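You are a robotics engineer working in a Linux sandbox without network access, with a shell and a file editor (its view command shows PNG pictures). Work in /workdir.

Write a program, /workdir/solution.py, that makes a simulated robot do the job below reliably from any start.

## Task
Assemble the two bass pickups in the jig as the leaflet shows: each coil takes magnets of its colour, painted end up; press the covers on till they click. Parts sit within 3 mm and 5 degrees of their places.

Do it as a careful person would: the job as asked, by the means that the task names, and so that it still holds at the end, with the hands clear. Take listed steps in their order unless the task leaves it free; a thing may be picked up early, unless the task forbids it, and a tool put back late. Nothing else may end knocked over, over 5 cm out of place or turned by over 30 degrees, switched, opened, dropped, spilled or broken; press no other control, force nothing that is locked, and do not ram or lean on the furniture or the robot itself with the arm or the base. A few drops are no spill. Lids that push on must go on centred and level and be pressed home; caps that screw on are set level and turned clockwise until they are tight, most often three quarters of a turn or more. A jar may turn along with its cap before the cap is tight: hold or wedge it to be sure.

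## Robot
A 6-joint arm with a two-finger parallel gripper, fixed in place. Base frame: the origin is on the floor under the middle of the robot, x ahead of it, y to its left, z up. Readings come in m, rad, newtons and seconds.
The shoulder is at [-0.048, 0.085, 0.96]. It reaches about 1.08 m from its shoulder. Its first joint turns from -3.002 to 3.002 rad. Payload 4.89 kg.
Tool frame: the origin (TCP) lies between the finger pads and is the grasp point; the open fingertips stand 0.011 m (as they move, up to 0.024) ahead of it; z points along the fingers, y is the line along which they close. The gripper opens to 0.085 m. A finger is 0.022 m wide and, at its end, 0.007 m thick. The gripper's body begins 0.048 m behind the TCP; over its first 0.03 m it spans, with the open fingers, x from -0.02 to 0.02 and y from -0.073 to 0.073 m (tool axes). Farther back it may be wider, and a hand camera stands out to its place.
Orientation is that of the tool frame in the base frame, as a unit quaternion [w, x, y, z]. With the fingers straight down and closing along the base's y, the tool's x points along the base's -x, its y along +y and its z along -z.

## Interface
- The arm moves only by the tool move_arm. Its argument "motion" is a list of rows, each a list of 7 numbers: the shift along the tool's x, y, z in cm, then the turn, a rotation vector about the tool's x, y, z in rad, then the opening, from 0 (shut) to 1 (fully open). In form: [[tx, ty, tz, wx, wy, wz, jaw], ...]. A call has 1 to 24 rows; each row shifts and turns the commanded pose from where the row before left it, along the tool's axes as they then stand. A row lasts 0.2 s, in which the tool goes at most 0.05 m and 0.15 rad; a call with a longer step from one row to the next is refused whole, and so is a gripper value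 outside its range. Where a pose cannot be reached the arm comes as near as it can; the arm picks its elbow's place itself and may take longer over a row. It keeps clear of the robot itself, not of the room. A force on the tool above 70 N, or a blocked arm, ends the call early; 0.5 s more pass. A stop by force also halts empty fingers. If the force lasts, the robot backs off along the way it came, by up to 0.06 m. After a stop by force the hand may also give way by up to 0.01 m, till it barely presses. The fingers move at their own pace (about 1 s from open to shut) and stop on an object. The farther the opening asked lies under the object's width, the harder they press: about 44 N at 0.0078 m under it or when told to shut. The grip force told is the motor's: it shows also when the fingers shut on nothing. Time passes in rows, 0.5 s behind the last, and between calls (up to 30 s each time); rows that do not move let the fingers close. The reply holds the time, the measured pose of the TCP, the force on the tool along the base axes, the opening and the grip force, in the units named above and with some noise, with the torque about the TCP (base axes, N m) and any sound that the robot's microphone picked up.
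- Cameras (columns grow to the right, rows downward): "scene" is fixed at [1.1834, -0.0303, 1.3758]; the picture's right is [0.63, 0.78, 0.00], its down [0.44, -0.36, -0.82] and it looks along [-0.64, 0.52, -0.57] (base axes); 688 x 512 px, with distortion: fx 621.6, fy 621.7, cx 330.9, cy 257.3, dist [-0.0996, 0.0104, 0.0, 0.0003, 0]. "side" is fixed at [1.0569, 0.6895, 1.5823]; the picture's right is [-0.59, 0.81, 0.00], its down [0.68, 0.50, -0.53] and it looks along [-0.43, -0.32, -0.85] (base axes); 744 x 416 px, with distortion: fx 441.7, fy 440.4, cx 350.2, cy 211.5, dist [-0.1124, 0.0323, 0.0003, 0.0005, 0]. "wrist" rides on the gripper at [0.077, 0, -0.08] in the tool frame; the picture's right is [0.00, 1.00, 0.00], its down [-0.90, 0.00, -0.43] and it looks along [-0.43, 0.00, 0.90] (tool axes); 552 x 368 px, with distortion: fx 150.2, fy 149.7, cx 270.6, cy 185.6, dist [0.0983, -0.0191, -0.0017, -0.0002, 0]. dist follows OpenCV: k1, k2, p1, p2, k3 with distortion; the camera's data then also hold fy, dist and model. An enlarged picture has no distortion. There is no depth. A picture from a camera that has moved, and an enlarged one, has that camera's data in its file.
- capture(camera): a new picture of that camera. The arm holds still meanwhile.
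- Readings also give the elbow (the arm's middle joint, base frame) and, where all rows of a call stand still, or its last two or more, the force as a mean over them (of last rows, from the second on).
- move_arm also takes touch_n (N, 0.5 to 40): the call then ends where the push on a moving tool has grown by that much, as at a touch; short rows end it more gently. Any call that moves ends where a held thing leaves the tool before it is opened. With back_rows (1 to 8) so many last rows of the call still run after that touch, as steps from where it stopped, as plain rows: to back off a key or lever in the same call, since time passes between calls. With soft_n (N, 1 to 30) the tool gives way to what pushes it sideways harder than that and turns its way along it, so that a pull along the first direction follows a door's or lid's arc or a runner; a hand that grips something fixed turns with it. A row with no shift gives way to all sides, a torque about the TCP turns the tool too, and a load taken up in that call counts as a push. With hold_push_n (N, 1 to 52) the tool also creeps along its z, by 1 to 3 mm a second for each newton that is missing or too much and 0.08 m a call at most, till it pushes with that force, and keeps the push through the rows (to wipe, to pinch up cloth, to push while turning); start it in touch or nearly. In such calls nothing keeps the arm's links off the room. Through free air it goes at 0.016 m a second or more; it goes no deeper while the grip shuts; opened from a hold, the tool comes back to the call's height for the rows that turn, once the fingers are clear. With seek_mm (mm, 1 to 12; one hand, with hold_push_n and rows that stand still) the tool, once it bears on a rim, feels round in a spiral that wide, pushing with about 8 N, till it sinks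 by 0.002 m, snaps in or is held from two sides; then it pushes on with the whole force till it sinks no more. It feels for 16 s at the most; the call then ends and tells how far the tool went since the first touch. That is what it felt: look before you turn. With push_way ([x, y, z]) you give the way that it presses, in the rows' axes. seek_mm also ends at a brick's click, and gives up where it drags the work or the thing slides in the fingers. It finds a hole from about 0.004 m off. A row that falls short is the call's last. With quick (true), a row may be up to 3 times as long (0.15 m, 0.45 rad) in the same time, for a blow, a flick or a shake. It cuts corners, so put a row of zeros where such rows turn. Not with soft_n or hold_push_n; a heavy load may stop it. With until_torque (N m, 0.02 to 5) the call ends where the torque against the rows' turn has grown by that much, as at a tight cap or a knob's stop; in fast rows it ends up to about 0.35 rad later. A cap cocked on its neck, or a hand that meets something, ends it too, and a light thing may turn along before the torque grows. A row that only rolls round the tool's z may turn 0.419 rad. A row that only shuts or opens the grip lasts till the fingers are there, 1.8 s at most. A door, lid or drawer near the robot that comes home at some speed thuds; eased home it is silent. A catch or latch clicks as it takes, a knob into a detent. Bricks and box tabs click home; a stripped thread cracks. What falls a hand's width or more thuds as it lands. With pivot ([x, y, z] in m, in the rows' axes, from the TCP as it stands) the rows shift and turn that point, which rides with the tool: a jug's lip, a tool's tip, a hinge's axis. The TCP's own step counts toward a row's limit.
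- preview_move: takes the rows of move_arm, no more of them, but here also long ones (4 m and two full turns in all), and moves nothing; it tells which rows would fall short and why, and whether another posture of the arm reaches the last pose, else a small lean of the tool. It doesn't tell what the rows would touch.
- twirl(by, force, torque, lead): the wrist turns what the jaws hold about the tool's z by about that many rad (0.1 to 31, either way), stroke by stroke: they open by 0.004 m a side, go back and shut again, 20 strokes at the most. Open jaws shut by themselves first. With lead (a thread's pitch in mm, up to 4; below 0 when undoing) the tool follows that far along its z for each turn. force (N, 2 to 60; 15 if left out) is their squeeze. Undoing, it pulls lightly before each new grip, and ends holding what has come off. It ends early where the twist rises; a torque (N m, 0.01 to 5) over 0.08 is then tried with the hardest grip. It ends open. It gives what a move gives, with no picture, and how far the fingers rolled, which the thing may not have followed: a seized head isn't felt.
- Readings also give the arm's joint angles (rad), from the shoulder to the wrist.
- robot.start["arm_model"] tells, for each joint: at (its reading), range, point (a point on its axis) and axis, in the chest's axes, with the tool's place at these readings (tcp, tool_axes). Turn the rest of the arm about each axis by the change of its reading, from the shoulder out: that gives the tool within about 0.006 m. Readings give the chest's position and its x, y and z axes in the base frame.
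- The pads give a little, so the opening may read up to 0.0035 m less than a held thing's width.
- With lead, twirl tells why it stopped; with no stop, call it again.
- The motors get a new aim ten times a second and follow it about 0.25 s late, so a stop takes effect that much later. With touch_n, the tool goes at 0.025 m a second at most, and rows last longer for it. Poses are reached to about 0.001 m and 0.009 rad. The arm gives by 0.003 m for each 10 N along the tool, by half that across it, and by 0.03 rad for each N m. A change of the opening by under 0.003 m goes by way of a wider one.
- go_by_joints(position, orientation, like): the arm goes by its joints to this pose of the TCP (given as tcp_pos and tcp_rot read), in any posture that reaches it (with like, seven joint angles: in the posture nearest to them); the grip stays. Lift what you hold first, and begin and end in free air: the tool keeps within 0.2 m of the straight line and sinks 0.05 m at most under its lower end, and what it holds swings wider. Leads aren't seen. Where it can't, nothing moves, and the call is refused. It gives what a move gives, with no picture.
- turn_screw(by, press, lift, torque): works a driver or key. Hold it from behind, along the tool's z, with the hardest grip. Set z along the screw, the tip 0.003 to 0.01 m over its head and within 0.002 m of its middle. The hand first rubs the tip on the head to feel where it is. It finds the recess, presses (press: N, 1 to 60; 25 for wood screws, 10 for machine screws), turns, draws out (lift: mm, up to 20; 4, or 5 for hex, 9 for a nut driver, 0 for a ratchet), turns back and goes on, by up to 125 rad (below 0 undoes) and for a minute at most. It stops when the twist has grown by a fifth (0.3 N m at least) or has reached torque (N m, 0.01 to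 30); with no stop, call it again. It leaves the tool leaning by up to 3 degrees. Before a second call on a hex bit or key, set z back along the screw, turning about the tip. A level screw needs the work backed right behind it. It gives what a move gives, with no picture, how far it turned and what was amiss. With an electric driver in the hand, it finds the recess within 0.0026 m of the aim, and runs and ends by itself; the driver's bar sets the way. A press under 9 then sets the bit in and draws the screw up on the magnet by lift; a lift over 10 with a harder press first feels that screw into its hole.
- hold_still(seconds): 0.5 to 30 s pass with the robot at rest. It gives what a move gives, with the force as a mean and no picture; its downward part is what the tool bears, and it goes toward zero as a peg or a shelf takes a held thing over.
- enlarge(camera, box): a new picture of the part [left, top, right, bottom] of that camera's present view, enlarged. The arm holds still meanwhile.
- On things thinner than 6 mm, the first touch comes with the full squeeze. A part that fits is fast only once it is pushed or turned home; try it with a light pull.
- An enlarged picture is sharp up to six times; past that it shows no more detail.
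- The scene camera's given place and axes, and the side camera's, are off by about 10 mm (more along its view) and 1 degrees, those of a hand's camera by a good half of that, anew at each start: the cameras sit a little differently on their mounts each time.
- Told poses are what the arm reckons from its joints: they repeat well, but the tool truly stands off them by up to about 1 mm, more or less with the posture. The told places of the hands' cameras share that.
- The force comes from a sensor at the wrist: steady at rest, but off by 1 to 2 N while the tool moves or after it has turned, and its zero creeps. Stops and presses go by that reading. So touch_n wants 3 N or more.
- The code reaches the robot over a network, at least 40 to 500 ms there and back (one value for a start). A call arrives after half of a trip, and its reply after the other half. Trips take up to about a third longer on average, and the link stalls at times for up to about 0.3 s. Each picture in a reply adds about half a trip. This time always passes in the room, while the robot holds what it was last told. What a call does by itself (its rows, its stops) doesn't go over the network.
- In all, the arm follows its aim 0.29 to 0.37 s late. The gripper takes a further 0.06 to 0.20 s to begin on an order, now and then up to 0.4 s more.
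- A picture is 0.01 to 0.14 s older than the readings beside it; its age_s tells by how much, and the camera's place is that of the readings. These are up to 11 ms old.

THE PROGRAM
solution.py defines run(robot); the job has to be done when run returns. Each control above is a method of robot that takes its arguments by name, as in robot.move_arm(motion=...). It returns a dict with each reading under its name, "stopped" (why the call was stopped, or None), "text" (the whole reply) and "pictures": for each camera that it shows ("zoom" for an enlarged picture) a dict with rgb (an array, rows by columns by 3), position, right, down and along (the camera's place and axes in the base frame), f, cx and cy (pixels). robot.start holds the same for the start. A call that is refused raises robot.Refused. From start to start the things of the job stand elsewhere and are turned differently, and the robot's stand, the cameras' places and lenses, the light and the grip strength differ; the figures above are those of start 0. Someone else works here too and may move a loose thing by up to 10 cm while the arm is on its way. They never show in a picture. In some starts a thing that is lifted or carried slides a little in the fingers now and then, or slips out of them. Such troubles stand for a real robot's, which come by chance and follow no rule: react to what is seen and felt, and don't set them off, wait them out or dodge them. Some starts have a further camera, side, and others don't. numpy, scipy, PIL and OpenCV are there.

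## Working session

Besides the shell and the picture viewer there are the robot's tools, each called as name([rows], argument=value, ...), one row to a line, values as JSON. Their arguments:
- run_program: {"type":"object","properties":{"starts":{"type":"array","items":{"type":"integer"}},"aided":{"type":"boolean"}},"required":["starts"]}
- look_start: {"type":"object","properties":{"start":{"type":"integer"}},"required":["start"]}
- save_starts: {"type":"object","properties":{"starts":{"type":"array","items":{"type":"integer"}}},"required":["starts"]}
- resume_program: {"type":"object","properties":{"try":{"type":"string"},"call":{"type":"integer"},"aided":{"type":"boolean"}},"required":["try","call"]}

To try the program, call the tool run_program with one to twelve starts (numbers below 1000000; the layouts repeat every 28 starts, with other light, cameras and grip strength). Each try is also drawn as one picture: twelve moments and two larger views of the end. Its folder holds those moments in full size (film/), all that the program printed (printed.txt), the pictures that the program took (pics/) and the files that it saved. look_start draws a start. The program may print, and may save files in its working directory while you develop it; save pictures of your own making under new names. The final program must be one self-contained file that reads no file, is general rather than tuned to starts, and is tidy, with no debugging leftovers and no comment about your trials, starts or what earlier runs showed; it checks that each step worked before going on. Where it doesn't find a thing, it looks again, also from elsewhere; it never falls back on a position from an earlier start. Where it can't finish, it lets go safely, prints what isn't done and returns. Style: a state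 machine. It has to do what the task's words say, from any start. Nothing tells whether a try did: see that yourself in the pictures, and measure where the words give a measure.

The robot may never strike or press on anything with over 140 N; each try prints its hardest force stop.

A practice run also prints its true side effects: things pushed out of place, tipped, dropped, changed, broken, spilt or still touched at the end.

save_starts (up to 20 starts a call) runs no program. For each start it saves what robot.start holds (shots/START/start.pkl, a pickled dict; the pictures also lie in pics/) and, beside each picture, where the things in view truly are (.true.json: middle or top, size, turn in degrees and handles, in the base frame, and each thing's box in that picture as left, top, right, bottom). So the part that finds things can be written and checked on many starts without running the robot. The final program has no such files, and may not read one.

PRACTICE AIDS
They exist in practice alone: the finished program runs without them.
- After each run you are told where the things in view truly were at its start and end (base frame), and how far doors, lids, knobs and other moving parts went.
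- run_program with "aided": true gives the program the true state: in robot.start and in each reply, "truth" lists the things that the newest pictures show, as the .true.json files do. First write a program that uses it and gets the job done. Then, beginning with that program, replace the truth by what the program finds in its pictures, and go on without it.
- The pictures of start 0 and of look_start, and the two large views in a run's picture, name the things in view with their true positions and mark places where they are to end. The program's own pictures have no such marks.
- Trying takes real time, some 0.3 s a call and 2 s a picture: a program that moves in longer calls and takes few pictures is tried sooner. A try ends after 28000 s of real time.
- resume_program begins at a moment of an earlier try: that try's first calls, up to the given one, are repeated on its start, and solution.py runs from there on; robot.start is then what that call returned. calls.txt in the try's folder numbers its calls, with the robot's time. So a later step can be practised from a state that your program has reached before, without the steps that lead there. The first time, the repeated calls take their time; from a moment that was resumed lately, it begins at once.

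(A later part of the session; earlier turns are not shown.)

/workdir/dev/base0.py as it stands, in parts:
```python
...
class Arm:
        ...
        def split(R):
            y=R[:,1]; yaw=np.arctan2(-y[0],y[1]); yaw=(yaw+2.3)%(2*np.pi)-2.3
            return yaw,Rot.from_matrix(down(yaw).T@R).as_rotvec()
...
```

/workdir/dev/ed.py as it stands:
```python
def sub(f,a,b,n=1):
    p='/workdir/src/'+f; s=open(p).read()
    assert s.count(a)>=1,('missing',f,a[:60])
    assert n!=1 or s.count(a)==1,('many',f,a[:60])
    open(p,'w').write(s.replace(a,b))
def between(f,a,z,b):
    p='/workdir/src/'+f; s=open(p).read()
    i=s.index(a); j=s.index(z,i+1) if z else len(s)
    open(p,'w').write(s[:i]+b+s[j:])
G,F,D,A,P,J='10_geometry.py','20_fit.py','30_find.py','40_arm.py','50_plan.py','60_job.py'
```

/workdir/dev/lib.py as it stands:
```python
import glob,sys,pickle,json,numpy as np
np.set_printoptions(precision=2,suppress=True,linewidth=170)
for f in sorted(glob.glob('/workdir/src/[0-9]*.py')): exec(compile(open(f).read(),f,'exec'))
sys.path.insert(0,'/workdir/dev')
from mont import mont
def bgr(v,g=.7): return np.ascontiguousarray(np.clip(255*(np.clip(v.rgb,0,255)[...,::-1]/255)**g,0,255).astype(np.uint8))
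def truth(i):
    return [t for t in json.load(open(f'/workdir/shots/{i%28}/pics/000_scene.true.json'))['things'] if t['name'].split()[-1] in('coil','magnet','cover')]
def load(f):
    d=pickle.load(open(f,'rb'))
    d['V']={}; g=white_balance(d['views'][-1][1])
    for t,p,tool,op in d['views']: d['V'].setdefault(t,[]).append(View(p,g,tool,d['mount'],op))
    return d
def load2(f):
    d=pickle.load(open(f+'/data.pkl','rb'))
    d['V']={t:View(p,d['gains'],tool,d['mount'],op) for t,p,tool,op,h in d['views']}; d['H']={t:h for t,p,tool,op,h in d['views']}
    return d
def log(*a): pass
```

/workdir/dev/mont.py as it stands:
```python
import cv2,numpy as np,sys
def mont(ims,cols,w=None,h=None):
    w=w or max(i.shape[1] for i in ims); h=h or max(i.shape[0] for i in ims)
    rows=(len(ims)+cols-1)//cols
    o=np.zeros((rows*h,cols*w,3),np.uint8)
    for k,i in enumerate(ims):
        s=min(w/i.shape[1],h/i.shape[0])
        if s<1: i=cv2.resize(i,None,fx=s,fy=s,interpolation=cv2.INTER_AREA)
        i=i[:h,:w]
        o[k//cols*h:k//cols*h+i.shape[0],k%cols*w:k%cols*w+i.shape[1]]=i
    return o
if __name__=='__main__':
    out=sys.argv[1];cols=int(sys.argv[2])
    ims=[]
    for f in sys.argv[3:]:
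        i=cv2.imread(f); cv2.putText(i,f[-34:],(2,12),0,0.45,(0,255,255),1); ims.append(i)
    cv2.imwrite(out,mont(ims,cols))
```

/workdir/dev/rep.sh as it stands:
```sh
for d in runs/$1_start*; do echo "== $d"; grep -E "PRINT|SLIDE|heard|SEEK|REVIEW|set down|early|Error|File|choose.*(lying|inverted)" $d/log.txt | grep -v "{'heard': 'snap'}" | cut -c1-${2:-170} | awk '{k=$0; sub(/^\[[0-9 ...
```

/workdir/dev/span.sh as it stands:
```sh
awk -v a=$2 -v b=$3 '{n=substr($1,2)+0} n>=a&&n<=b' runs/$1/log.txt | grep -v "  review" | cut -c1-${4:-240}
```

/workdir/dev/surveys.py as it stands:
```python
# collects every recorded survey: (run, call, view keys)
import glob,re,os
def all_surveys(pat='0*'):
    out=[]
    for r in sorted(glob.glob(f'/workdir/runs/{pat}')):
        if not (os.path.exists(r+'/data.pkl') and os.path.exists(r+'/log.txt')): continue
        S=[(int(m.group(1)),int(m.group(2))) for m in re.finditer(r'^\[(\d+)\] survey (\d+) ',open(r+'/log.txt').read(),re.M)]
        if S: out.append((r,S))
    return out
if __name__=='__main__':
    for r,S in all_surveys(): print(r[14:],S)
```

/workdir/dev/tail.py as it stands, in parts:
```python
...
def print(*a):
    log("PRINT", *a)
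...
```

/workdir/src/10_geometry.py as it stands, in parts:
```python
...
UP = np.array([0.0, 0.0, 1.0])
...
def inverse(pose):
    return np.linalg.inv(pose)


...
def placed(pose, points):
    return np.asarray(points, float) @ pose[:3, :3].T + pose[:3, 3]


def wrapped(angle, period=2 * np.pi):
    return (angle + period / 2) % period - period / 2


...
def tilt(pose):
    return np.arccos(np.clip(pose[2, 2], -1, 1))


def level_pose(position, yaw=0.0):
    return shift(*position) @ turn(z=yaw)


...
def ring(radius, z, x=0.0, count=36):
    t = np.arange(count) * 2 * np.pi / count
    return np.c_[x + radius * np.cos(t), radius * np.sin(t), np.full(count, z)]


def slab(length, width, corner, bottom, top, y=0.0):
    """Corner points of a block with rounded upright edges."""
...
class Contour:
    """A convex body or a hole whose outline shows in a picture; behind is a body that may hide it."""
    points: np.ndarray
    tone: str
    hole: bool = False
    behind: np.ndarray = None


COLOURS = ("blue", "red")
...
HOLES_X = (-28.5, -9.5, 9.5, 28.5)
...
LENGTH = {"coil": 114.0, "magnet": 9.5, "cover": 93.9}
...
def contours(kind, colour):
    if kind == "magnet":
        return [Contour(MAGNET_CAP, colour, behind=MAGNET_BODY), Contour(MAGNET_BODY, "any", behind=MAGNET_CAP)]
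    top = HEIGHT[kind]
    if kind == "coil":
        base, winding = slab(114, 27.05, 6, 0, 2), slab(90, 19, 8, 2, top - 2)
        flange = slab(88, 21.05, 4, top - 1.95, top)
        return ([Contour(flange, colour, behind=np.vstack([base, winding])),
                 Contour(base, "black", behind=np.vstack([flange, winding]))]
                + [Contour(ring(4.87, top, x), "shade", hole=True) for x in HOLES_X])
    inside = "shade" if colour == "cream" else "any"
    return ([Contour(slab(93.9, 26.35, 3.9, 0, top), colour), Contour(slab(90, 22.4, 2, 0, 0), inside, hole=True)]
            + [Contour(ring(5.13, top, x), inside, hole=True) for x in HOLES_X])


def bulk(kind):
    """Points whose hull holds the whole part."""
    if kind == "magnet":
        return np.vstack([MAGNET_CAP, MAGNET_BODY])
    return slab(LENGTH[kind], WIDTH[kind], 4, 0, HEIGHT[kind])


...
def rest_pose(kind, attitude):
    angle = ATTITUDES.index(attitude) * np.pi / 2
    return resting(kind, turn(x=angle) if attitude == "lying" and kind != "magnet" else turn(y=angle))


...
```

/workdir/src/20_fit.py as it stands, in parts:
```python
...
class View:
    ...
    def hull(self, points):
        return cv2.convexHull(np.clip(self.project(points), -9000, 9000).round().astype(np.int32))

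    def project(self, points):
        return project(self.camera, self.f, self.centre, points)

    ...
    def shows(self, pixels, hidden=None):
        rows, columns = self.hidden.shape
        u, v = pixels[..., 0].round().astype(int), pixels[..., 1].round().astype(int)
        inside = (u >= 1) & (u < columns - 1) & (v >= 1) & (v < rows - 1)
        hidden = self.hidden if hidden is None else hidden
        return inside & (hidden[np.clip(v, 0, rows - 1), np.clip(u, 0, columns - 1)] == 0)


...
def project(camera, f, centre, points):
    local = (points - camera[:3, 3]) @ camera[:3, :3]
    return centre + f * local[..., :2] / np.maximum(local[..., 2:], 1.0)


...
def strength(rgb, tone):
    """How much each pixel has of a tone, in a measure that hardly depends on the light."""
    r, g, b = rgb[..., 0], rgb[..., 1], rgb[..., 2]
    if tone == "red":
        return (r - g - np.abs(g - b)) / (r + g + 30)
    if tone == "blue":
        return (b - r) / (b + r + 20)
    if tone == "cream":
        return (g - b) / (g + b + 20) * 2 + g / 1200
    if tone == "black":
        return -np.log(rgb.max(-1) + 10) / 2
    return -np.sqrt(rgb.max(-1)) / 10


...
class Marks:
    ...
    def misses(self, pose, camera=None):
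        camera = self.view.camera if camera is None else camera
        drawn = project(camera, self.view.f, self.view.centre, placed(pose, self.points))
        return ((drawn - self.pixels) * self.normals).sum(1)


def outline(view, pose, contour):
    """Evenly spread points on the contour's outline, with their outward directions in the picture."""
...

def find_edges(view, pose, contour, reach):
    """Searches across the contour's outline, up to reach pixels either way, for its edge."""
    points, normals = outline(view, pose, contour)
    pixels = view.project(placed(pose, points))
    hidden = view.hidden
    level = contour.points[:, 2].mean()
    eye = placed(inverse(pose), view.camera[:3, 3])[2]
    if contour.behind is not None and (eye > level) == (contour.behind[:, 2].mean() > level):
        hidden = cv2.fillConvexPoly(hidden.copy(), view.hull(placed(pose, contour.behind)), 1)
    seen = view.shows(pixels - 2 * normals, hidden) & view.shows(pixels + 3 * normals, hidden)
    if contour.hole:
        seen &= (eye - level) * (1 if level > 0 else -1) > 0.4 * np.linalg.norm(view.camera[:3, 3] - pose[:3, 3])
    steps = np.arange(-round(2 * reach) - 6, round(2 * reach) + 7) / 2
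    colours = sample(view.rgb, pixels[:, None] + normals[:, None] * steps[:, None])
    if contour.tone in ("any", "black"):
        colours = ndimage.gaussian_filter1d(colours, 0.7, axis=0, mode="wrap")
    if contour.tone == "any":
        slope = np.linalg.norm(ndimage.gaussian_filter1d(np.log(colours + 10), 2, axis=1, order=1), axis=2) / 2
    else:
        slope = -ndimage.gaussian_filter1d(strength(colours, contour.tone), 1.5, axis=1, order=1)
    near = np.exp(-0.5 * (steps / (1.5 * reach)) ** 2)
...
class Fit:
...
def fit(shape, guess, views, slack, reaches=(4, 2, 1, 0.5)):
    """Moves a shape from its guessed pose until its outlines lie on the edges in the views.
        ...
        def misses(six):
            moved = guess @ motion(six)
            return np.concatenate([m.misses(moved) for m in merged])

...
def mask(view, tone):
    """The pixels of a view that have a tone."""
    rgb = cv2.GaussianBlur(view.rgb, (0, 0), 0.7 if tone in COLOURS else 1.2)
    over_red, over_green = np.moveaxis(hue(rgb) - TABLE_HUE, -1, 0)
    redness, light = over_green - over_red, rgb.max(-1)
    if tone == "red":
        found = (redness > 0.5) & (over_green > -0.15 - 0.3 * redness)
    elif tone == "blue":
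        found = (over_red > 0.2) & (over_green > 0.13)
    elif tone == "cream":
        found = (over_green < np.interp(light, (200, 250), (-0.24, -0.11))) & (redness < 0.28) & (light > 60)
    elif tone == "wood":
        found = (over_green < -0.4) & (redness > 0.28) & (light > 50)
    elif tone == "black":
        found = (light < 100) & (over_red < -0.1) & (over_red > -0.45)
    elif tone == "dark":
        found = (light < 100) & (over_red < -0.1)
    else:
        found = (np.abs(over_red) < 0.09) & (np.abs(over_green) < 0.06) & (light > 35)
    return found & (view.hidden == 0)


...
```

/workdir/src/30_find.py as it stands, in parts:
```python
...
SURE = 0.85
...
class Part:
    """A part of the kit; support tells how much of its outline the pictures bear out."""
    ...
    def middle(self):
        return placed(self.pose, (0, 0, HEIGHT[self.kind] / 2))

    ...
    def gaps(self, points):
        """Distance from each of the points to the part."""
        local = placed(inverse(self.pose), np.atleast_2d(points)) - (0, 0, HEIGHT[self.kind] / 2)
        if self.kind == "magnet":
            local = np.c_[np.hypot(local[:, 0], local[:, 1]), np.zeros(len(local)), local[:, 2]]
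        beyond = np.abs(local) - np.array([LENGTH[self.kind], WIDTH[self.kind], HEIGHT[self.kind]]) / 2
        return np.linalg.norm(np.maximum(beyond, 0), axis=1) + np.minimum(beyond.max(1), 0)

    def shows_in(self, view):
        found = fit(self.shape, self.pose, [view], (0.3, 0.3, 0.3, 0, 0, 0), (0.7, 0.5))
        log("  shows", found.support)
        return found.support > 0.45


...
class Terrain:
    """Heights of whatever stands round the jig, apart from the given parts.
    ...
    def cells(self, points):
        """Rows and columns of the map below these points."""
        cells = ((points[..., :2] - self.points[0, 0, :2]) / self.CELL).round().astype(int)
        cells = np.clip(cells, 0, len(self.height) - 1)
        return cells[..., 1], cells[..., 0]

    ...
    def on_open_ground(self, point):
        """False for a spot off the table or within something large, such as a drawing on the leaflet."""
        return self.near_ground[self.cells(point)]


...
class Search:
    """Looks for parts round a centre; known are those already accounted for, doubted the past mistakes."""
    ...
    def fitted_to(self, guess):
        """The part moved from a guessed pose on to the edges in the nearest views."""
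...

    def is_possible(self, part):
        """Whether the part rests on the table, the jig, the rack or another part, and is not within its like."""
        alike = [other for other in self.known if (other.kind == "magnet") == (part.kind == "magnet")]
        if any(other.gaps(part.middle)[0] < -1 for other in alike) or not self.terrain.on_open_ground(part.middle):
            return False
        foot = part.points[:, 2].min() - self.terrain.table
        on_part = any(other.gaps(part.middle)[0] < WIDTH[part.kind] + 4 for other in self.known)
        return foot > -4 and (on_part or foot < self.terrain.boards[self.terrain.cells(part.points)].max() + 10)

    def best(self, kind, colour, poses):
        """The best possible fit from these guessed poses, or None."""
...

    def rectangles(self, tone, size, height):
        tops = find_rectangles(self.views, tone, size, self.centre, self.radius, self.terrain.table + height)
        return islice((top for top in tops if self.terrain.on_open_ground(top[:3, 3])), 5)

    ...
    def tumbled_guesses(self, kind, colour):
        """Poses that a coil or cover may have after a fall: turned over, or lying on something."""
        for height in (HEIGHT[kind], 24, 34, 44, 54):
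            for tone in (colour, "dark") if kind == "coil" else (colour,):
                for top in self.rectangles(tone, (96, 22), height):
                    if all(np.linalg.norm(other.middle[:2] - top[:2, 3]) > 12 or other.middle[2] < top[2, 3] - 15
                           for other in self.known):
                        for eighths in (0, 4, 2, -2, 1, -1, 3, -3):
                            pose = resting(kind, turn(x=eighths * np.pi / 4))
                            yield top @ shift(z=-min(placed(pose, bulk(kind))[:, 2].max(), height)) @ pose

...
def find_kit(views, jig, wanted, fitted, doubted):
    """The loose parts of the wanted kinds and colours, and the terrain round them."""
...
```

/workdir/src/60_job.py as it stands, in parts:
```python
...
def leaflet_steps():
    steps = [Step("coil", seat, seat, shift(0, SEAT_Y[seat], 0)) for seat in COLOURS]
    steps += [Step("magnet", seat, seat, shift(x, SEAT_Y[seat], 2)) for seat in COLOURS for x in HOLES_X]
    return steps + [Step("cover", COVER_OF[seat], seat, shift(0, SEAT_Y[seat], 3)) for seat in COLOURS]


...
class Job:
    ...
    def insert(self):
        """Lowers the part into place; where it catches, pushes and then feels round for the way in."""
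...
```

run_program(starts=[5], aided=true)

```text
start 5: the program ran to its end; ended at 1295 s after 610 calls; force stops 0; side effects: none; picture: runs/020_start5/film.png
truly, at the start (base frame, m): red pickup coil middle [0.485, 0.424, 0.748], turned 98.0 degrees; red pole magnet middle [0.655, 0.196, 0.75], turned -117.0 degrees; red pole magnet middle [0.782, 0.284, 0.75], turned 178.0 degrees; red pole magnet middle [0.553, 0.221, 0.75], turned -117.0 degrees; red pole magnet middle [0.638, 0.25, 0.75], turned 59.0 degrees; blue pickup coil middle [0.414, 0.482, 0.748], turned 91.0 degrees; blue pole magnet middle [0.73, 0.554, 0.75], turned 118.0 degrees; blue pole magnet middle [0.684, 0.501, 0.75], turned 92.0 degrees; blue pole magnet middle [0.827, 0.342, 0.75], turned 152.0 degrees; blue pole magnet middle [0.587, 0.289, 0.75], turned -164.0 degrees; black pickup cover middle [0.448, 0.281, 0.748], turned 1.0 degrees; cream pickup cover middle [0.717, 0.261, 0.748], turned 50.0 degrees; spare gear wheel middle [0.805, 0.235, 0.744], turned 180.0 degrees
truly, at the end (base frame, m): red pickup coil middle [0.615, 0.369, 0.768], turned -180.0 degrees; red pole magnet middle [0.643, 0.369, 0.772], turned -31.0 degrees; red pole magnet middle [0.605, 0.369, 0.772], turned 86.0 degrees; red pole magnet middle [0.586, 0.369, 0.772], turned 146.0 degrees; red pole magnet middle [0.624, 0.369, 0.772], turned 11.0 degrees; blue pickup coil middle [0.615, 0.441, 0.768], turned 0.0 degrees; blue pole magnet middle [0.644, 0.441, 0.772], turned 37.0 degrees; blue pole magnet middle [0.625, 0.441, 0.772], turned 171.0 degrees; blue pole magnet middle [0.605, 0.441, 0.772], turned 57.0 degrees; blue pole magnet middle [0.586, 0.441, 0.772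], turned 102.0 degrees; black pickup cover middle [0.615, 0.369, 0.771], turned -180.0 degrees; cream pickup cover middle [0.615, 0.441, 0.771], turned -180.0 degrees; leaflet middle [0.664, 0.675, 0.873], turned -1.0 degrees; magnet rack middle [0.76, 0.405, 0.744], turned 0.0 degrees; scrap tray middle [0.91, 0.435, 0.754], turned 0.0 degrees; spare gear wheel middle [0.805, 0.235, 0.744], turned 180.0 degrees
```

```bash
cd /workdir && sh dev/rep.sh 020; grep -E "again" runs/020_start5/log.txt | cut -c1-80 | tr '\n' ' '
```

```text
== runs/020_start5
[49] set down blue coil upright [419.63 524.74 798.34] -6.03 yaw 1.57 lean [-64.24   0.  ]
[75] set down red coil upright [473.12 366.29 772.42] -5.52 yaw -2.36 lean [-0.06 69.37]
[104] set down cream cover upright [724.49 220.37 789.52] 0.22 yaw -1.05 lean [-64.49   0.  ]
[130] set down black cover upright [503.01 280.07 789.52] -0.13 yaw 0.26 lean [-64.26   0.  ]
[132] PRINT tumbled
[144] choose blue coil [446.74 500.66 752.42] cost 0.20 yaw 1.77 lean [  0.39 -11.45] lying False 26.50
[154] set down blue coil lying [437.46 479.78 748.79] -0.02 yaw -1.57 lean [ 0.03 52.18]
[385] choose cream cover [703.79 256.33 749.09] cost 23.52 yaw 2.09 lean [0.18 1.54] inverted True 37.30
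[395] set down cream cover inverted [644.63 269.78 756.32] 0.68 yaw -2.62 lean [ 0.22 -0.  ]
[410] choose cream cover [644.3  269.29 749.01] cost 30.04 yaw 0.53 lean [ 0.16 -2.92] inverted True 37.30
[414] PRINT examine: the cream cover is not where it was
[430] choose cream cover [630.25 194.67 749.04] cost 22.04 yaw 0.51 lean [52.75  0.56] inverted False 37.30
[442] set down cream cover inverted [655.28 224.78 782.36] 0.16 yaw -0.00 lean [-64.16   0.  ]
[478] choose black cover [464.81 268.51 761.15] cost 1.31 yaw 0.26 lean [-0.94 25.75] lying False 26.80
[482] PRINT examine: the black cover is not where it was
[498] choose black cover [790.2  584.6  770.88] cost 208.09 yaw 0.01 lean [-4.23 35.84] lying False 21.80
[504] PRINT examine: the black cover is not where it was
[520] choose black cover [465.75 267.82 764.61] cost 18.29 yaw 0.26 lean [ 3.19 24.82] lying False 26.80
[524] PRINT examine: the black cover is not where it was
[558] choose black cover [459.33 266.79 750.02] cost 0.05 yaw 0.25 lean [53.84  9.01] inverted False 37.30
[569] set down black cover inverted [457.99 245.   782.36] 0.54 yaw -1.83 lean [-64.36   0.  ]
[610] PRINT Both pickups are assembled.
[43]   again [('upright', 0.99)] [67]   again [('upright', 0.97)] [98]   again [('upright', 1.0)] [124]   again [('upright', 0.92)] [148]   again [('lying', 1.0)] [173]   again [('upright', 1.0)] [198]   again [('upright', 0.99)] [223]   again [('upright', 1.0), ('upright', 1.0)] [242]   again [('upright', 1.0), ('upright', 1.0)] [261]   again [('upright', 1.0), ('upright', 1.0)] [286]   again [('upright', 0.99), ('upright', 0.99)] [310]   again [('upright', 1.0), ('upright', 1.0)] [329]   again [('upright', 1.0), ('upright', 1.0)] [350]   again [('upright', 1.0), ('upright', 1.0)] [370]   again [('upright',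 1.0), ('upright', 1.0)] [389]   again [('inverted', 0.89)] [414]   again [] [436]   again [('inverted', 0.85)] [462]   again [('upright', 1.0)] [482]   again [] [504]   again [] [524]   again [] [563]   again [('inverted', 0.85)] [588]   again [('upright', 0.97)] 
```

```bash
cd /workdir && cat > /tmp/t.py <<'E'
exec(open('/workdir/dev/lib.py').read())
d=load2('/workdir/runs/020_start5'); ks=sorted(d['V']); jig=d['jig']
def draw(v,part,size=None,z=1):
    im=bgr(v); im=cv2.resize(im,None,fx=z,fy=z,interpolation=cv2.INTER_CUBIC); raw=im.copy()
    for c in part.shape:
        m=find_edges(v,part.pose,c,2)
        for p,e in zip(m.pixels,m.misses(part.pose)): cv2.circle(im,tuple(int(x) for x in ((p+.5)*z-.5).round()),1,(0,255,0) if abs(e)<1.4 else (0,0,255),-1)
    if size:
        c=tuple(map(float,v.project(part.middle)*z)); return [cv2.getRectSubPix(i,size,c) for i in (raw,im)]
    return [raw,im]
ims=[]
V=[d['V'][k] for k in ks if k<=563][-2:]
T=Terrain([d['V'][k] for k in ks if k<=478][-6:],jig,[])
g=level_pose((459.3,266.8,740.2),0.25)@rest_pose('cover','inverted')
p=Search(V,T,g[:3,3],20).best('cover','black',[g]); print(p.support,p.middle)
for v in V: ims+=draw(v,p)
S=[d['V'][k] for k in ks if k<=478][-6:]
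for v in S:
    if v.shows(v.project(p.middle)): ims+=draw(v,p,(552,372),2.5)
s=Search(S,T,jig[:3,3],400); q=s.fitted_to(p); print(q.support, fit(p.shape,q.pose,[v for v in S if v.shows(v.project(p.middle))],(1,1,1,.01,.01,.01)).shares)
for h in (15.8,24,34): print(h,[r[:3,3].round() for r in s.rectangles('black',(96,22),h)])
cv2.imwrite('/tmp/m.png',mont(ims[:12],4,480,324))
E
python /tmp/t.py
```

```text
Traceback (most recent call last):
  File "/tmp/t.py", line 15, in <module>
    p=Search(V,T,g[:3,3],20).best('cover','black',[g]); print(p.support,p.middle)
                                                              ^^^^^^^^^
AttributeError: 'NoneType' object has no attribute 'support'
```

View /tmp/m.png

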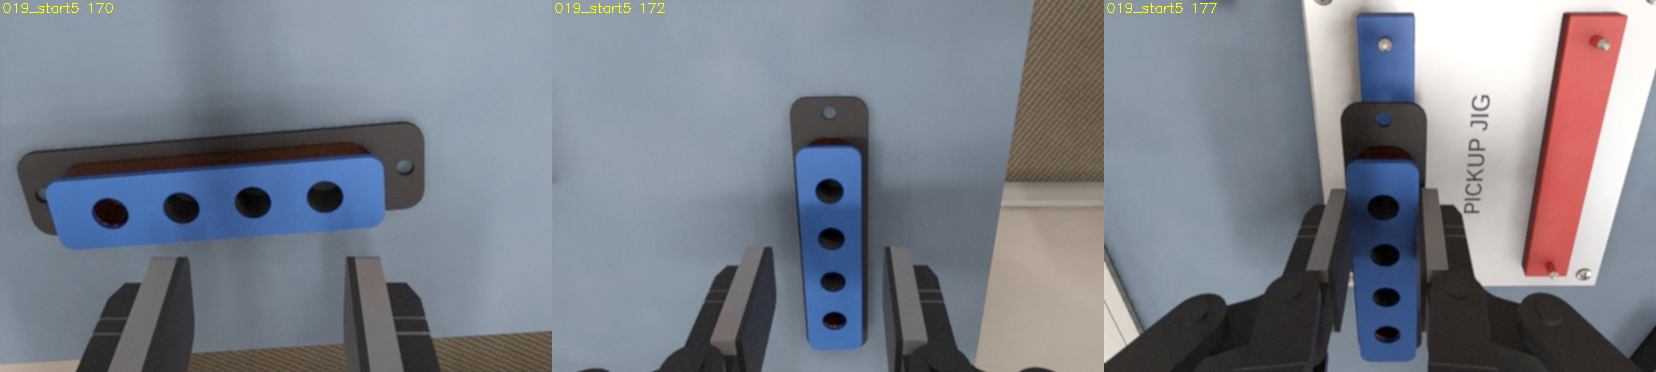

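```bash
cd /workdir && sh dev/span.sh 020_start5 558 564 200; sed -i "s/p=Search(V,T,g\[:3,3\],20).best('cover','black',\[g\])/p=Search(V,T,g[:3,3],20).best('cover','black',[g@shift(x,y) for x in (0,5,-5,10,-10) for y in (0,4,-4)])/" /tmp/t.py; sed -i 's/V=\[d\[.V.\]\[k\] for k in ks if k<=563\]\[-2:\]/V=[d["V"][k] for k in ks if k<=563][-2:]; cv2.imwrite("\/tmp\/m.png",mont([bgr(v) for v in V],2))/' /tmp/t.py; python /tmp/t.py
```

```text
[558] survey 15 black cover [459 267 750] 0.62 171
[558] choose black cover [459.33 266.79 750.02] cost 0.05 yaw 0.25 lean [53.84  9.01] inverted False 37.30
[563]   again [('inverted', 0.85)]
[563]   shows 0.88
[563]   shows 0.78
[563] examine [ 2.05  1.81 -1.59] foot -0.40 tilt 3.13 0.85Traceback (most recent call last):
  File "/tmp/t.py", line 15, in <module>
    p=Search(V,T,g[:3,3],20).best('cover','black',[g@shift(x,y) for x in (0,5,-5,10,-10) for y in (0,4,-4)]); print(p.support,p.middle)
                                                                                                                    ^^^^^^^^^
AttributeError: 'NoneType' object has no attribute 'support'
```

View /tmp/m.png

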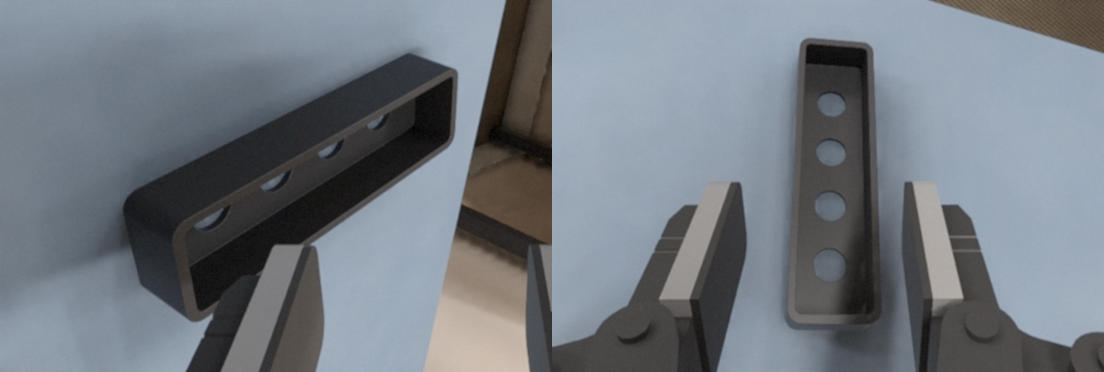

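```bash
cd /workdir && python - <<'E'
s=open('/tmp/t.py').read()
i=s.index("p=Search(V"); j=s.index("for v in V: ims+=")
s=s[:i]+"""se=Search(V,T,g[:3,3],20); p=se.fitted_to(Part('cover','black',g)); print(p.support,p.middle,se.is_possible(p),T.on_open_ground(p.points).mean())
"""+s[j:]
s=s.replace("cv2.imwrite('/tmp/m.png',mont(ims[:12]","""for v in S:
    if v.shows(v.project(p.middle)):
        im=bgr(v); im[~mask(v,'table')]//=3; ims.append(im)
cv2.imwrite('/tmp/m.png',mont(ims[:12]""")
open('/tmp/t.py','w').write(s)
E
python /tmp/t.py
```

```text
0.8588692274492878 [461.38 268.61 748.43] False 0.0Traceback (most recent call last):
  File "/tmp/t.py", line 20, in <module>
    s=Search(S,T,jig[:3,3],400); q=s.fitted_to(p); print(q.support, fit(p.shape,q.pose,[v for v in S if v.shows(v.project(p.middle))],(1,1,1,.01,.01,.01)).shares)
                                                         ^^^^^^^^^
AttributeError: 'NoneType' object has no attribute 'support'
```

View /tmp/m.png

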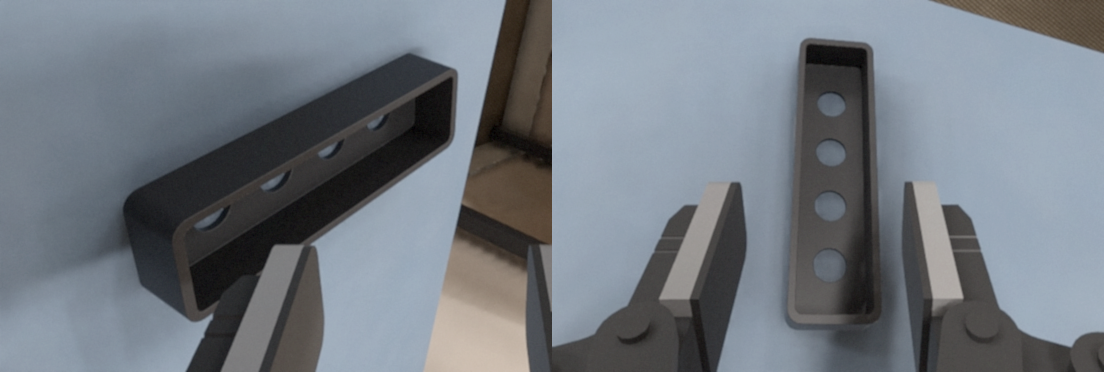

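```bash
cd /workdir && sed -i 's/k<=478/k<=498/g' /tmp/t.py && python /tmp/t.py && cp /tmp/m.png /tmp/m2.png
```

```text
0.8588692274492878 [461.38 268.61 748.43] True 1.0
0.6260703842940685 [0.56 0.83]
15.8 [array([463., 269., 756.]), array([365., 181., 756.]), array([431., 261., 756.]), array([495., 277., 756.]), array([365., 215., 756.])]
24 [array([465., 269., 765.]), array([367., 187., 765.]), array([803., 595., 765.]), array([433., 259., 765.]), array([497., 277., 765.])]
34 [array([467., 267., 775.]), array([371., 191., 775.]), array([435., 259., 775.]), array([499., 275., 775.]), array([793., 587., 775.])]
```

View /tmp/m2.png

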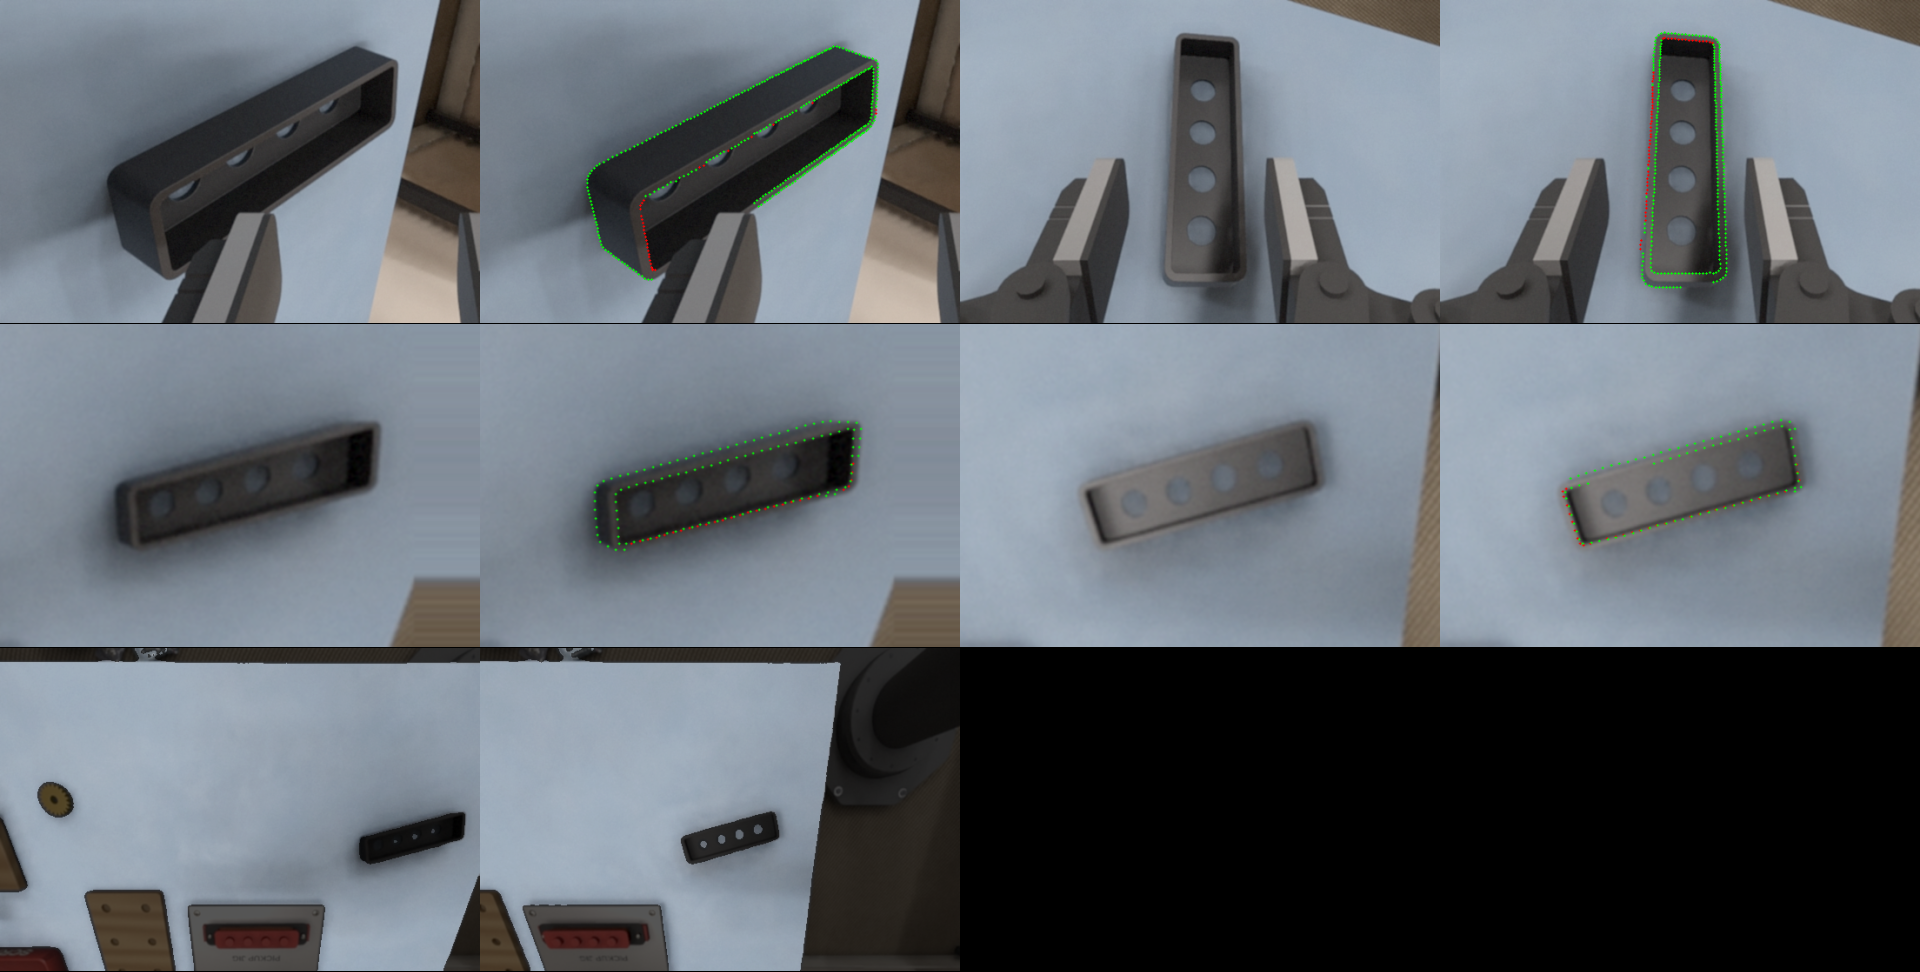

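```bash
cd /workdir && python - <<'E'
import sys; sys.path.insert(0,'dev')
from ed import *
sub(G,'''    """A convex body or a hole whose outline shows in a picture; behind is a body that may hide it."""''',
'''    """A convex body or a hole whose outline shows in a picture, maybe behind a body or through an opening."""''')
sub(G,'''    behind: np.ndarray = None
''','''    behind: np.ndarray = None
    through: np.ndarray = None
''')
between(G,'    inside = "shade"','def bulk','''    inside, mouth = "shade" if colour == "cream" else "any", slab(90, 22.4, 2, 0, 0)
    return ([Contour(slab(93.9, 26.35, 3.9, 0, top), colour)]
            + [Contour(ring(5.13, top, x), inside, hole=True) for x in HOLES_X]
            + [Contour(ring(5.0, top - 1, x), inside, hole=True, through=mouth) for x in HOLES_X])


''')
between(F,'def find_edges','    steps = np.arange','''def in_sight(view, pose, contour, pixels, normals):
    """Which of these pixels on the contour's outline are not hidden."""
    hidden = view.hidden
    level = contour.points[:, 2].mean()
    eye = placed(inverse(pose), view.camera[:3, 3]) - level * UP
    if contour.behind is not None and (eye[2] > 0) == (contour.behind[:, 2].mean() > level):
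        hidden = cv2.fillConvexPoly(hidden.copy(), view.hull(placed(pose, contour.behind)), 1)
    if contour.through is not None:
        hidden = hidden | cv2.fillConvexPoly(np.ones_like(hidden), view.hull(placed(pose, contour.through)), 0)
        eye = -eye
    faces_camera = not contour.hole or eye[2] > 0.4 * np.linalg.norm(eye)
    return view.shows(pixels - 2 * normals, hidden) & view.shows(pixels + 3 * normals, hidden) & faces_camera


def find_edges(view, pose, contour, reach):
    """Searches across the contour's outline, up to reach pixels either way, for its edge."""
    points, normals = outline(view, pose, contour)
    pixels = view.project(placed(pose, points))
    seen = in_sight(view, pose, contour, pixels, normals)
''')
sub(F,'return -np.log(rgb.max(-1) + 10) / 2','return -np.log(rgb.max(-1) + 10) / 2 - np.clip((b - r) / (b + r + 20), 0, 0.15)')
sub(F,'(light < 100) & (over_red < -0.1) & (over_red > -0.45)','(light < 120) & (over_red < -0.1) & (over_red > -0.45)')
sub(F,'(light < 100) & (over_red < -0.1)','(light < 120) & (over_red < -0.1)')
E
cat > dev/surv.py <<'E'
# python dev/surv.py RUN NFITTED call:count ...
exec(open('/workdir/dev/lib.py').read())
import time
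d=load2('/workdir/runs/'+sys.argv[1]); ks=sorted(d['V']); jig=d['jig']; st=leaflet_steps(); n=int(sys.argv[2])
for a in sys.argv[3:]:
    call,cnt=map(int,a.split(':'))
    V=[d['V'][k] for k in ks if k<=call][-cnt:]
    t0=time.time(); L,T=find_kit(V,jig,sorted({(s.kind,s.colour) for s in st[n:]}),[Part(s.kind,s.colour,jig@s.place) for s in st[:n]],[])
    print(call,round(time.time()-t0,1),len(L),[f'{p.name} {p.middle.round()} {p.support:.2f} {np.degrees(tilt(p.pose)):.0f}' for p in L if p.attitude!='upright' or p.support<.85])
E
python dev/surv.py 020_start5 11 498:6 520:6 558:15; python dev/surv.py 020_start5 10 410:6 430:6; python dev/surv.py 019_start5 0 104:6 124:6;  python dev/bench.py
```

```text
498 8.9 1 ['black cover [464. 268. 753.] 0.85 110']
520 8.8 1 ['black cover [466. 268. 764.] 0.84 65']
558 14.3 1 ['black cover [458. 267. 758.] 0.67 120']
410 9.1 2 ['black cover [466. 268. 764.] 0.85 65', 'cream cover [644. 269. 749.] 0.96 178']
430 10.1 2 ['black cover [466. 268. 764.] 0.83 65', 'cream cover [630. 195. 749.] 0.94 179']
104 25.2 12 ['blue coil [418. 515. 752.] 0.71 126', 'black cover [461. 285. 748.] 0.83 178', 'cream cover [703. 257. 749.] 0.98 179']
124 22.8 12 ['blue coil [420. 515. 749.] 0.64 175', 'black cover [461. 285. 748.] 0.80 177', 'cream cover [703. 256. 749.] 0.95 180']
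012_start1 6 4.3s {'coil': 0.97, 'magnet': 0.81, 'cover': 0.84}    
012_start16 6 3.8s {'coil': 0.98, 'magnet': 0.91, 'cover': 0.88}    
012_start18 6 3.5s {'coil': 0.93, 'magnet': 0.98, 'cover': 0.9} MISS [('red pole magnet', [749.0, 650.0, 750.0])]  
012_start18 15 6.1s {'coil': 0.93, 'magnet': 0.97, 'cover': 0.92}    
012_start27 6 3.7s {'coil': 1.0, 'magnet': 0.93, 'lying': 0.88, 'cover': 0.99}   EXTRA ['blue magnet [452. 524. 747.] 0.61 upright']
015_start1 6 4.0s {'coil': 1.0, 'magnet': 0.94, 'cover': 1.0}   EXTRA ['red magnet [793. 492. 758.] 0.67 inverted']
015_start2 6 3.5s {'coil': 1.0, 'magnet': 0.96, 'cover': 0.99}    
015_start25 6 4.3s {'coil': 0.99, 'magnet': 0.98, 'cover': 0.99}    
015_start27 6 4.0s {'coil': 1.0, 'magnet': 0.88, 'lying': 0.88, 'cover': 0.99}    
015_start3 6 3.3s {'coil': 1.0, 'magnet': 0.97, 'cover': 0.98}    
015_start5 6 3.5s {'coil': 0.99, 'magnet': 0.98, 'cover': 0.88}    
015_start7 6 3.9s {'coil': 0.92, 'magnet': 0.91, 'cover': 0.99}   EXTRA ['red magnet [764. 447. 750.] 0.69 inverted']
015_start8 6 3.4s {'coil': 0.99, 'magnet': 1.0, 'cover': 0.99} MISS [('blue pole magnet', [748.0, 643.0, 750.0])]  
015_start8 15 6.1s {'coil': 0.99, 'magnet': 0.97, 'cover': 0.99}    
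017_start10 6 3.1s {'coil': 0.99, 'magnet': 0.91, 'cover': 0.97}    
017_start12 6 3.4s {'coil': 0.92, 'magnet': 0.97, 'cover': 0.81}    
017_start12 15 5.8s {'coil': 0.9, 'magnet': 0.97, 'cover': 0.85}    
017_start16 6 3.5s {'coil': 1.0, 'magnet': 0.94, 'cover': 0.95}    
017_start18 6 3.3s {'coil': 0.92, 'magnet': 0.98, 'cover': 0.96}    
017_start21 6 3.2s {'coil': 0.99, 'magnet': 0.96, 'cover': 0.99}    
017_start27 6 4.1s {'coil': 0.99, 'magnet': 0.83, 'lying': 0.88, 'cover': 0.98}    
018_start5 6 3.6s {'coil': 0.99, 'magnet': 1.0, 'cover': 0.91}    
018_start7 6 3.9s {'coil': 0.96, 'magnet': 0.94, 'cover': 1.0}    
019_start5 6 3.7s {'coil': 0.97, 'magnet': 0.98, 'cover': 0.93}    
019_start7 6 3.8s {'coil': 1.0, 'magnet': 0.96, 'cover': 1.0}    
020_start5 6 3.6s {'coil': 0.99, 'magnet': 0.98, 'cover': 0.89}    
```

```bash
cd /workdir && python - <<'E'
import sys; sys.path.insert(0,'dev')
from ed import *
between(D,'    def is_possible','    def rectangles','''    def oddness(self, part):
        """What speaks against a part's pose: sunk into things, afloat, aslant by itself, or a past mistake."""
        terrain, points = self.terrain, part.points
        foot, board = points[:, 2].min() - terrain.table, terrain.boards[terrain.cells(points)].max()
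        alike = [other for other in self.known if (other.kind == "magnet") == (part.kind == "magnet")]
        if foot < -4 or any(other.gaps(part.middle)[0] < -1 for other in alike):
            return 1.0
        odd = 0.5 * np.mean(~terrain.on_open_ground(points))
        if all(other.gaps(part.middle)[0] > LENGTH[part.kind] / 2 + 8 or part.gaps(other.points).min() > 4
               and other.gaps(np.vstack([points, part.middle - 8 * UP])).min() > 4 for other in self.known):
            odd += 0.04 * max(foot - (board + 9 if board else 3), 0)
            odd += 0.6 * max(abs(wrapped(tilt(part.pose), np.pi / 2)) - 0.1, 0) * (board == 0)
        return odd + 0.1 * sum((other.name, other.attitude) == (part.name, part.attitude)
                               and other.gaps(part.middle)[0] < 0 for other in self.doubted)

    def best(self, kind, colour, poses):
        """The best fit from these guessed poses, or None."""
        best = None
        for part in filter(None, (self.fitted_to(Part(kind, colour, pose)) for pose in poses)):
            part.support -= self.oddness(part)
            if part.support > (0.55 if best is None else best.support):
                best = part
            if part.support > SURE:
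                break
        return best

''')
sub(D,'''        if all(other.gaps(part.middle)[0] > LENGTH[part.kind] / 2 + 8 or part.gaps(other.points).min() > 4
               and other.gaps(np.vstack([points, part.middle - 8 * UP])).min() > 4 for other in self.known):
''','''        if not any(part.touches(other) for other in self.known):
''')
sub(D,'''    def shows_in(self''','''    def touches(self, other):
        sections = [bulk(self.kind) * (share, 1, 1) for share in np.linspace(0, 1, 6)]
        return other.gaps(placed(self.pose, np.vstack(sections))).min() < 4

    def shows_in(self''')
E
python dev/surv.py 020_start5 11 498:6 520:6 558:15; python dev/surv.py 020_start5 10 410:6 430:6; python dev/surv.py 019_start5 0 104:6 124:6; python /tmp/t.py
```

```text
498 9.9 1 ['black cover [461. 268. 748.] 0.78 172']
520 10.0 1 ['black cover [461. 268. 748.] 0.75 175']
558 15.8 0 []
410 13.5 2 ['black cover [461. 267. 748.] 0.83 173', 'cream cover [644. 269. 749.] 0.96 178']
430 17.3 2 ['black cover [462. 268. 748.] 0.75 173', 'cream cover [630. 195. 749.] 0.94 179']
104 37.9 11 ['black cover [461. 285. 748.] 0.83 178', 'cream cover [703. 257. 749.] 0.98 179']
124 35.4 12 ['blue coil [420. 515. 749.] 0.64 175', 'black cover [461. 285. 748.] 0.80 177', 'cream cover [703. 256. 749.] 0.95 180']Traceback (most recent call last):
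  File "/tmp/t.py", line 15, in <module>
    se=Search(V,T,g[:3,3],20); p=se.fitted_to(Part('cover','black',g)); print(p.support,p.middle,se.is_possible(p),T.on_open_ground(p.points).mean())
                                                                                                 ^^^^^^^^^^^^^^
AttributeError: 'Search' object has no attribute 'is_possible'
```

View /tmp/m.png

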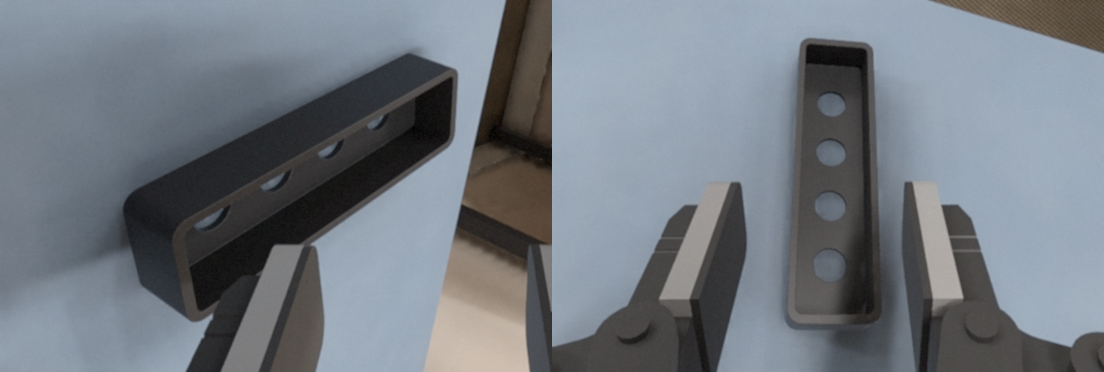

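```bash
cd /workdir && cat >> dev/lib.py <<'E'
def draw(v,part,size=(330,220),z=2):
    im=cv2.resize(bgr(v),None,fx=z,fy=z,interpolation=cv2.INTER_CUBIC)
    for c in part.shape:
        m=find_edges(v,part.pose,c,2)
        if not c.hole or m.looked_for: cv2.polylines(im,[cv2.convexHull(((v.project(placed(part.pose,c.points))+.5)*z-.5).round().astype(np.int32))],True,(255,200,0),1) if not len(m.points) else None
        for p,e in zip(m.pixels,m.misses(part.pose)): cv2.circle(im,tuple(int(x) for x in ((p+.5)*z-.5).round()),1,(0,255,0) if abs(e)<1.4 else (0,0,255),-1)
    return cv2.getRectSubPix(im,size,tuple(map(float,v.project(part.middle)*z)))
E
cat > /tmp/t.py <<'E'
exec(open('/workdir/dev/lib.py').read())
ims=[]
for run,call,cnt,kind,col,pos,yaw in [('020_start5',558,15,'cover','black',(461.4,268.6),.25),('019_start5',142,15,'coil','blue',(418.8,515),1.6)]:
    d=load2('/workdir/runs/'+run); ks=sorted(d['V']); jig=d['jig']
    S=[d['V'][k] for k in ks if k<=call][-cnt:]
    T=Terrain(S,jig,[]); s=Search(S,T,jig[:3,3],400)
    p=s.fitted_to(Part(kind,col,level_pose((*pos,T.table),yaw)@rest_pose(kind,'inverted')))
    print(p.support,p.middle,np.degrees(tilt(p.pose)),s.oddness(p))
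    for v in S:
        if v.shows(v.project(p.middle)): ims.append(draw(v,p)); print(fit(p.shape,p.pose,[v],(.1,.1,.1,0,0,0),(.5,)).shares,end=' ')
    for t in ('black','dark'): print(t,[r[:3,3].round() for r in s.rectangles(t,(96,22),15.6)])
cv2.imwrite('/tmp/m.png',mont(ims,5))
E
rm /tmp/m.png; python /tmp/t.py
```

```text
0.7948099694423223 [460.69 268.22 744.89] 171.1932435858913 1.0
[0.81 0.96] [0.7  0.86] [0.48 0.77] [1.   0.93] black [array([461., 269., 756.]), array([1017.,  131.,  756.]), array([493., 277., 756.]), array([429., 259., 756.])]
dark [array([461., 269., 756.]), array([359., 745., 756.]), array([353., 713., 756.]), array([359., 779., 756.]), array([1017.,  129.,  756.])]
0.832258064516129 [418.7  515.08 747.18] 177.81405779283168 0.0
[1.] [0.68] [0.9] [0.74] black [array([419., 523., 756.]), array([461., 285., 756.]), array([421., 491., 756.]), array([419., 557., 756.]), array([1017.,  131.,  756.])]
dark [array([419., 523., 756.]), array([359., 759., 756.]), array([461., 285., 756.]), array([357., 727., 756.]), array([421., 491., 756.])]
```

View /tmp/m.png

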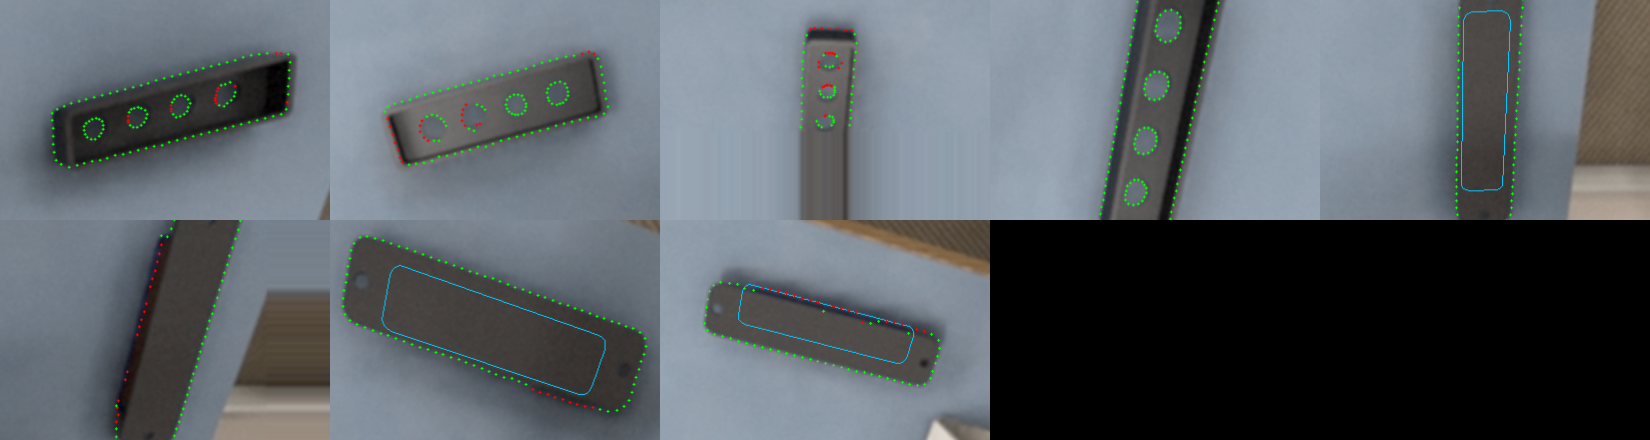

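```bash
cd /workdir && python - <<'E'
import sys; sys.path.insert(0,'dev')
from ed import *
sub(G,'ring(5.0, top - 1, x)','ring(5.0, top - 2, x)')
sub(F,'''    if contour.behind is not None and (eye[2] > 0) == (contour.behind[:, 2].mean() > level):
''','''    if contour.behind is not None and (eye[2] * (contour.behind[:, 2].mean() - level) > 0 or contour.tone == "black"):
''')
sub(D,'self.rectangles(tone, (96, 22), height)','self.rectangles(tone, (88 if tone in COLOURS else LENGTH[kind], 22), height)')
sub(D,'if foot < -4 or','if foot < -6 or')
E
for z in 0 1 2 3; do sed -i "s/ring(5.0, top - [0-9], x)/ring(5.0, top - $z, x)/" src/10_geometry.py; python /tmp/t.py | sed -n '1p;4p'; done
```

```text
0.7675189393939394 [460.63 268.15 745.19] 170.76377212388397 0.036721552141624564
0.9453781512605042 [418.73 515.09 747.25] 178.33958469642693 0.0
0.7948099694423223 [460.69 268.22 744.89] 171.1932435858913 0.03222413750839546
0.9453781512605042 [418.73 515.09 747.25] 178.33958469642693 0.0
0.8013148225069495 [460.67 268.32 744.31] 171.1592623034406 1.0
0.9453781512605042 [418.73 515.09 747.25] 178.33958469642693 0.0
0.8164195985945998 [460.74 268.44 743.69] 171.1820766068777 1.0
0.9453781512605042 [418.73 515.09 747.25] 178.33958469642693 0.0
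```

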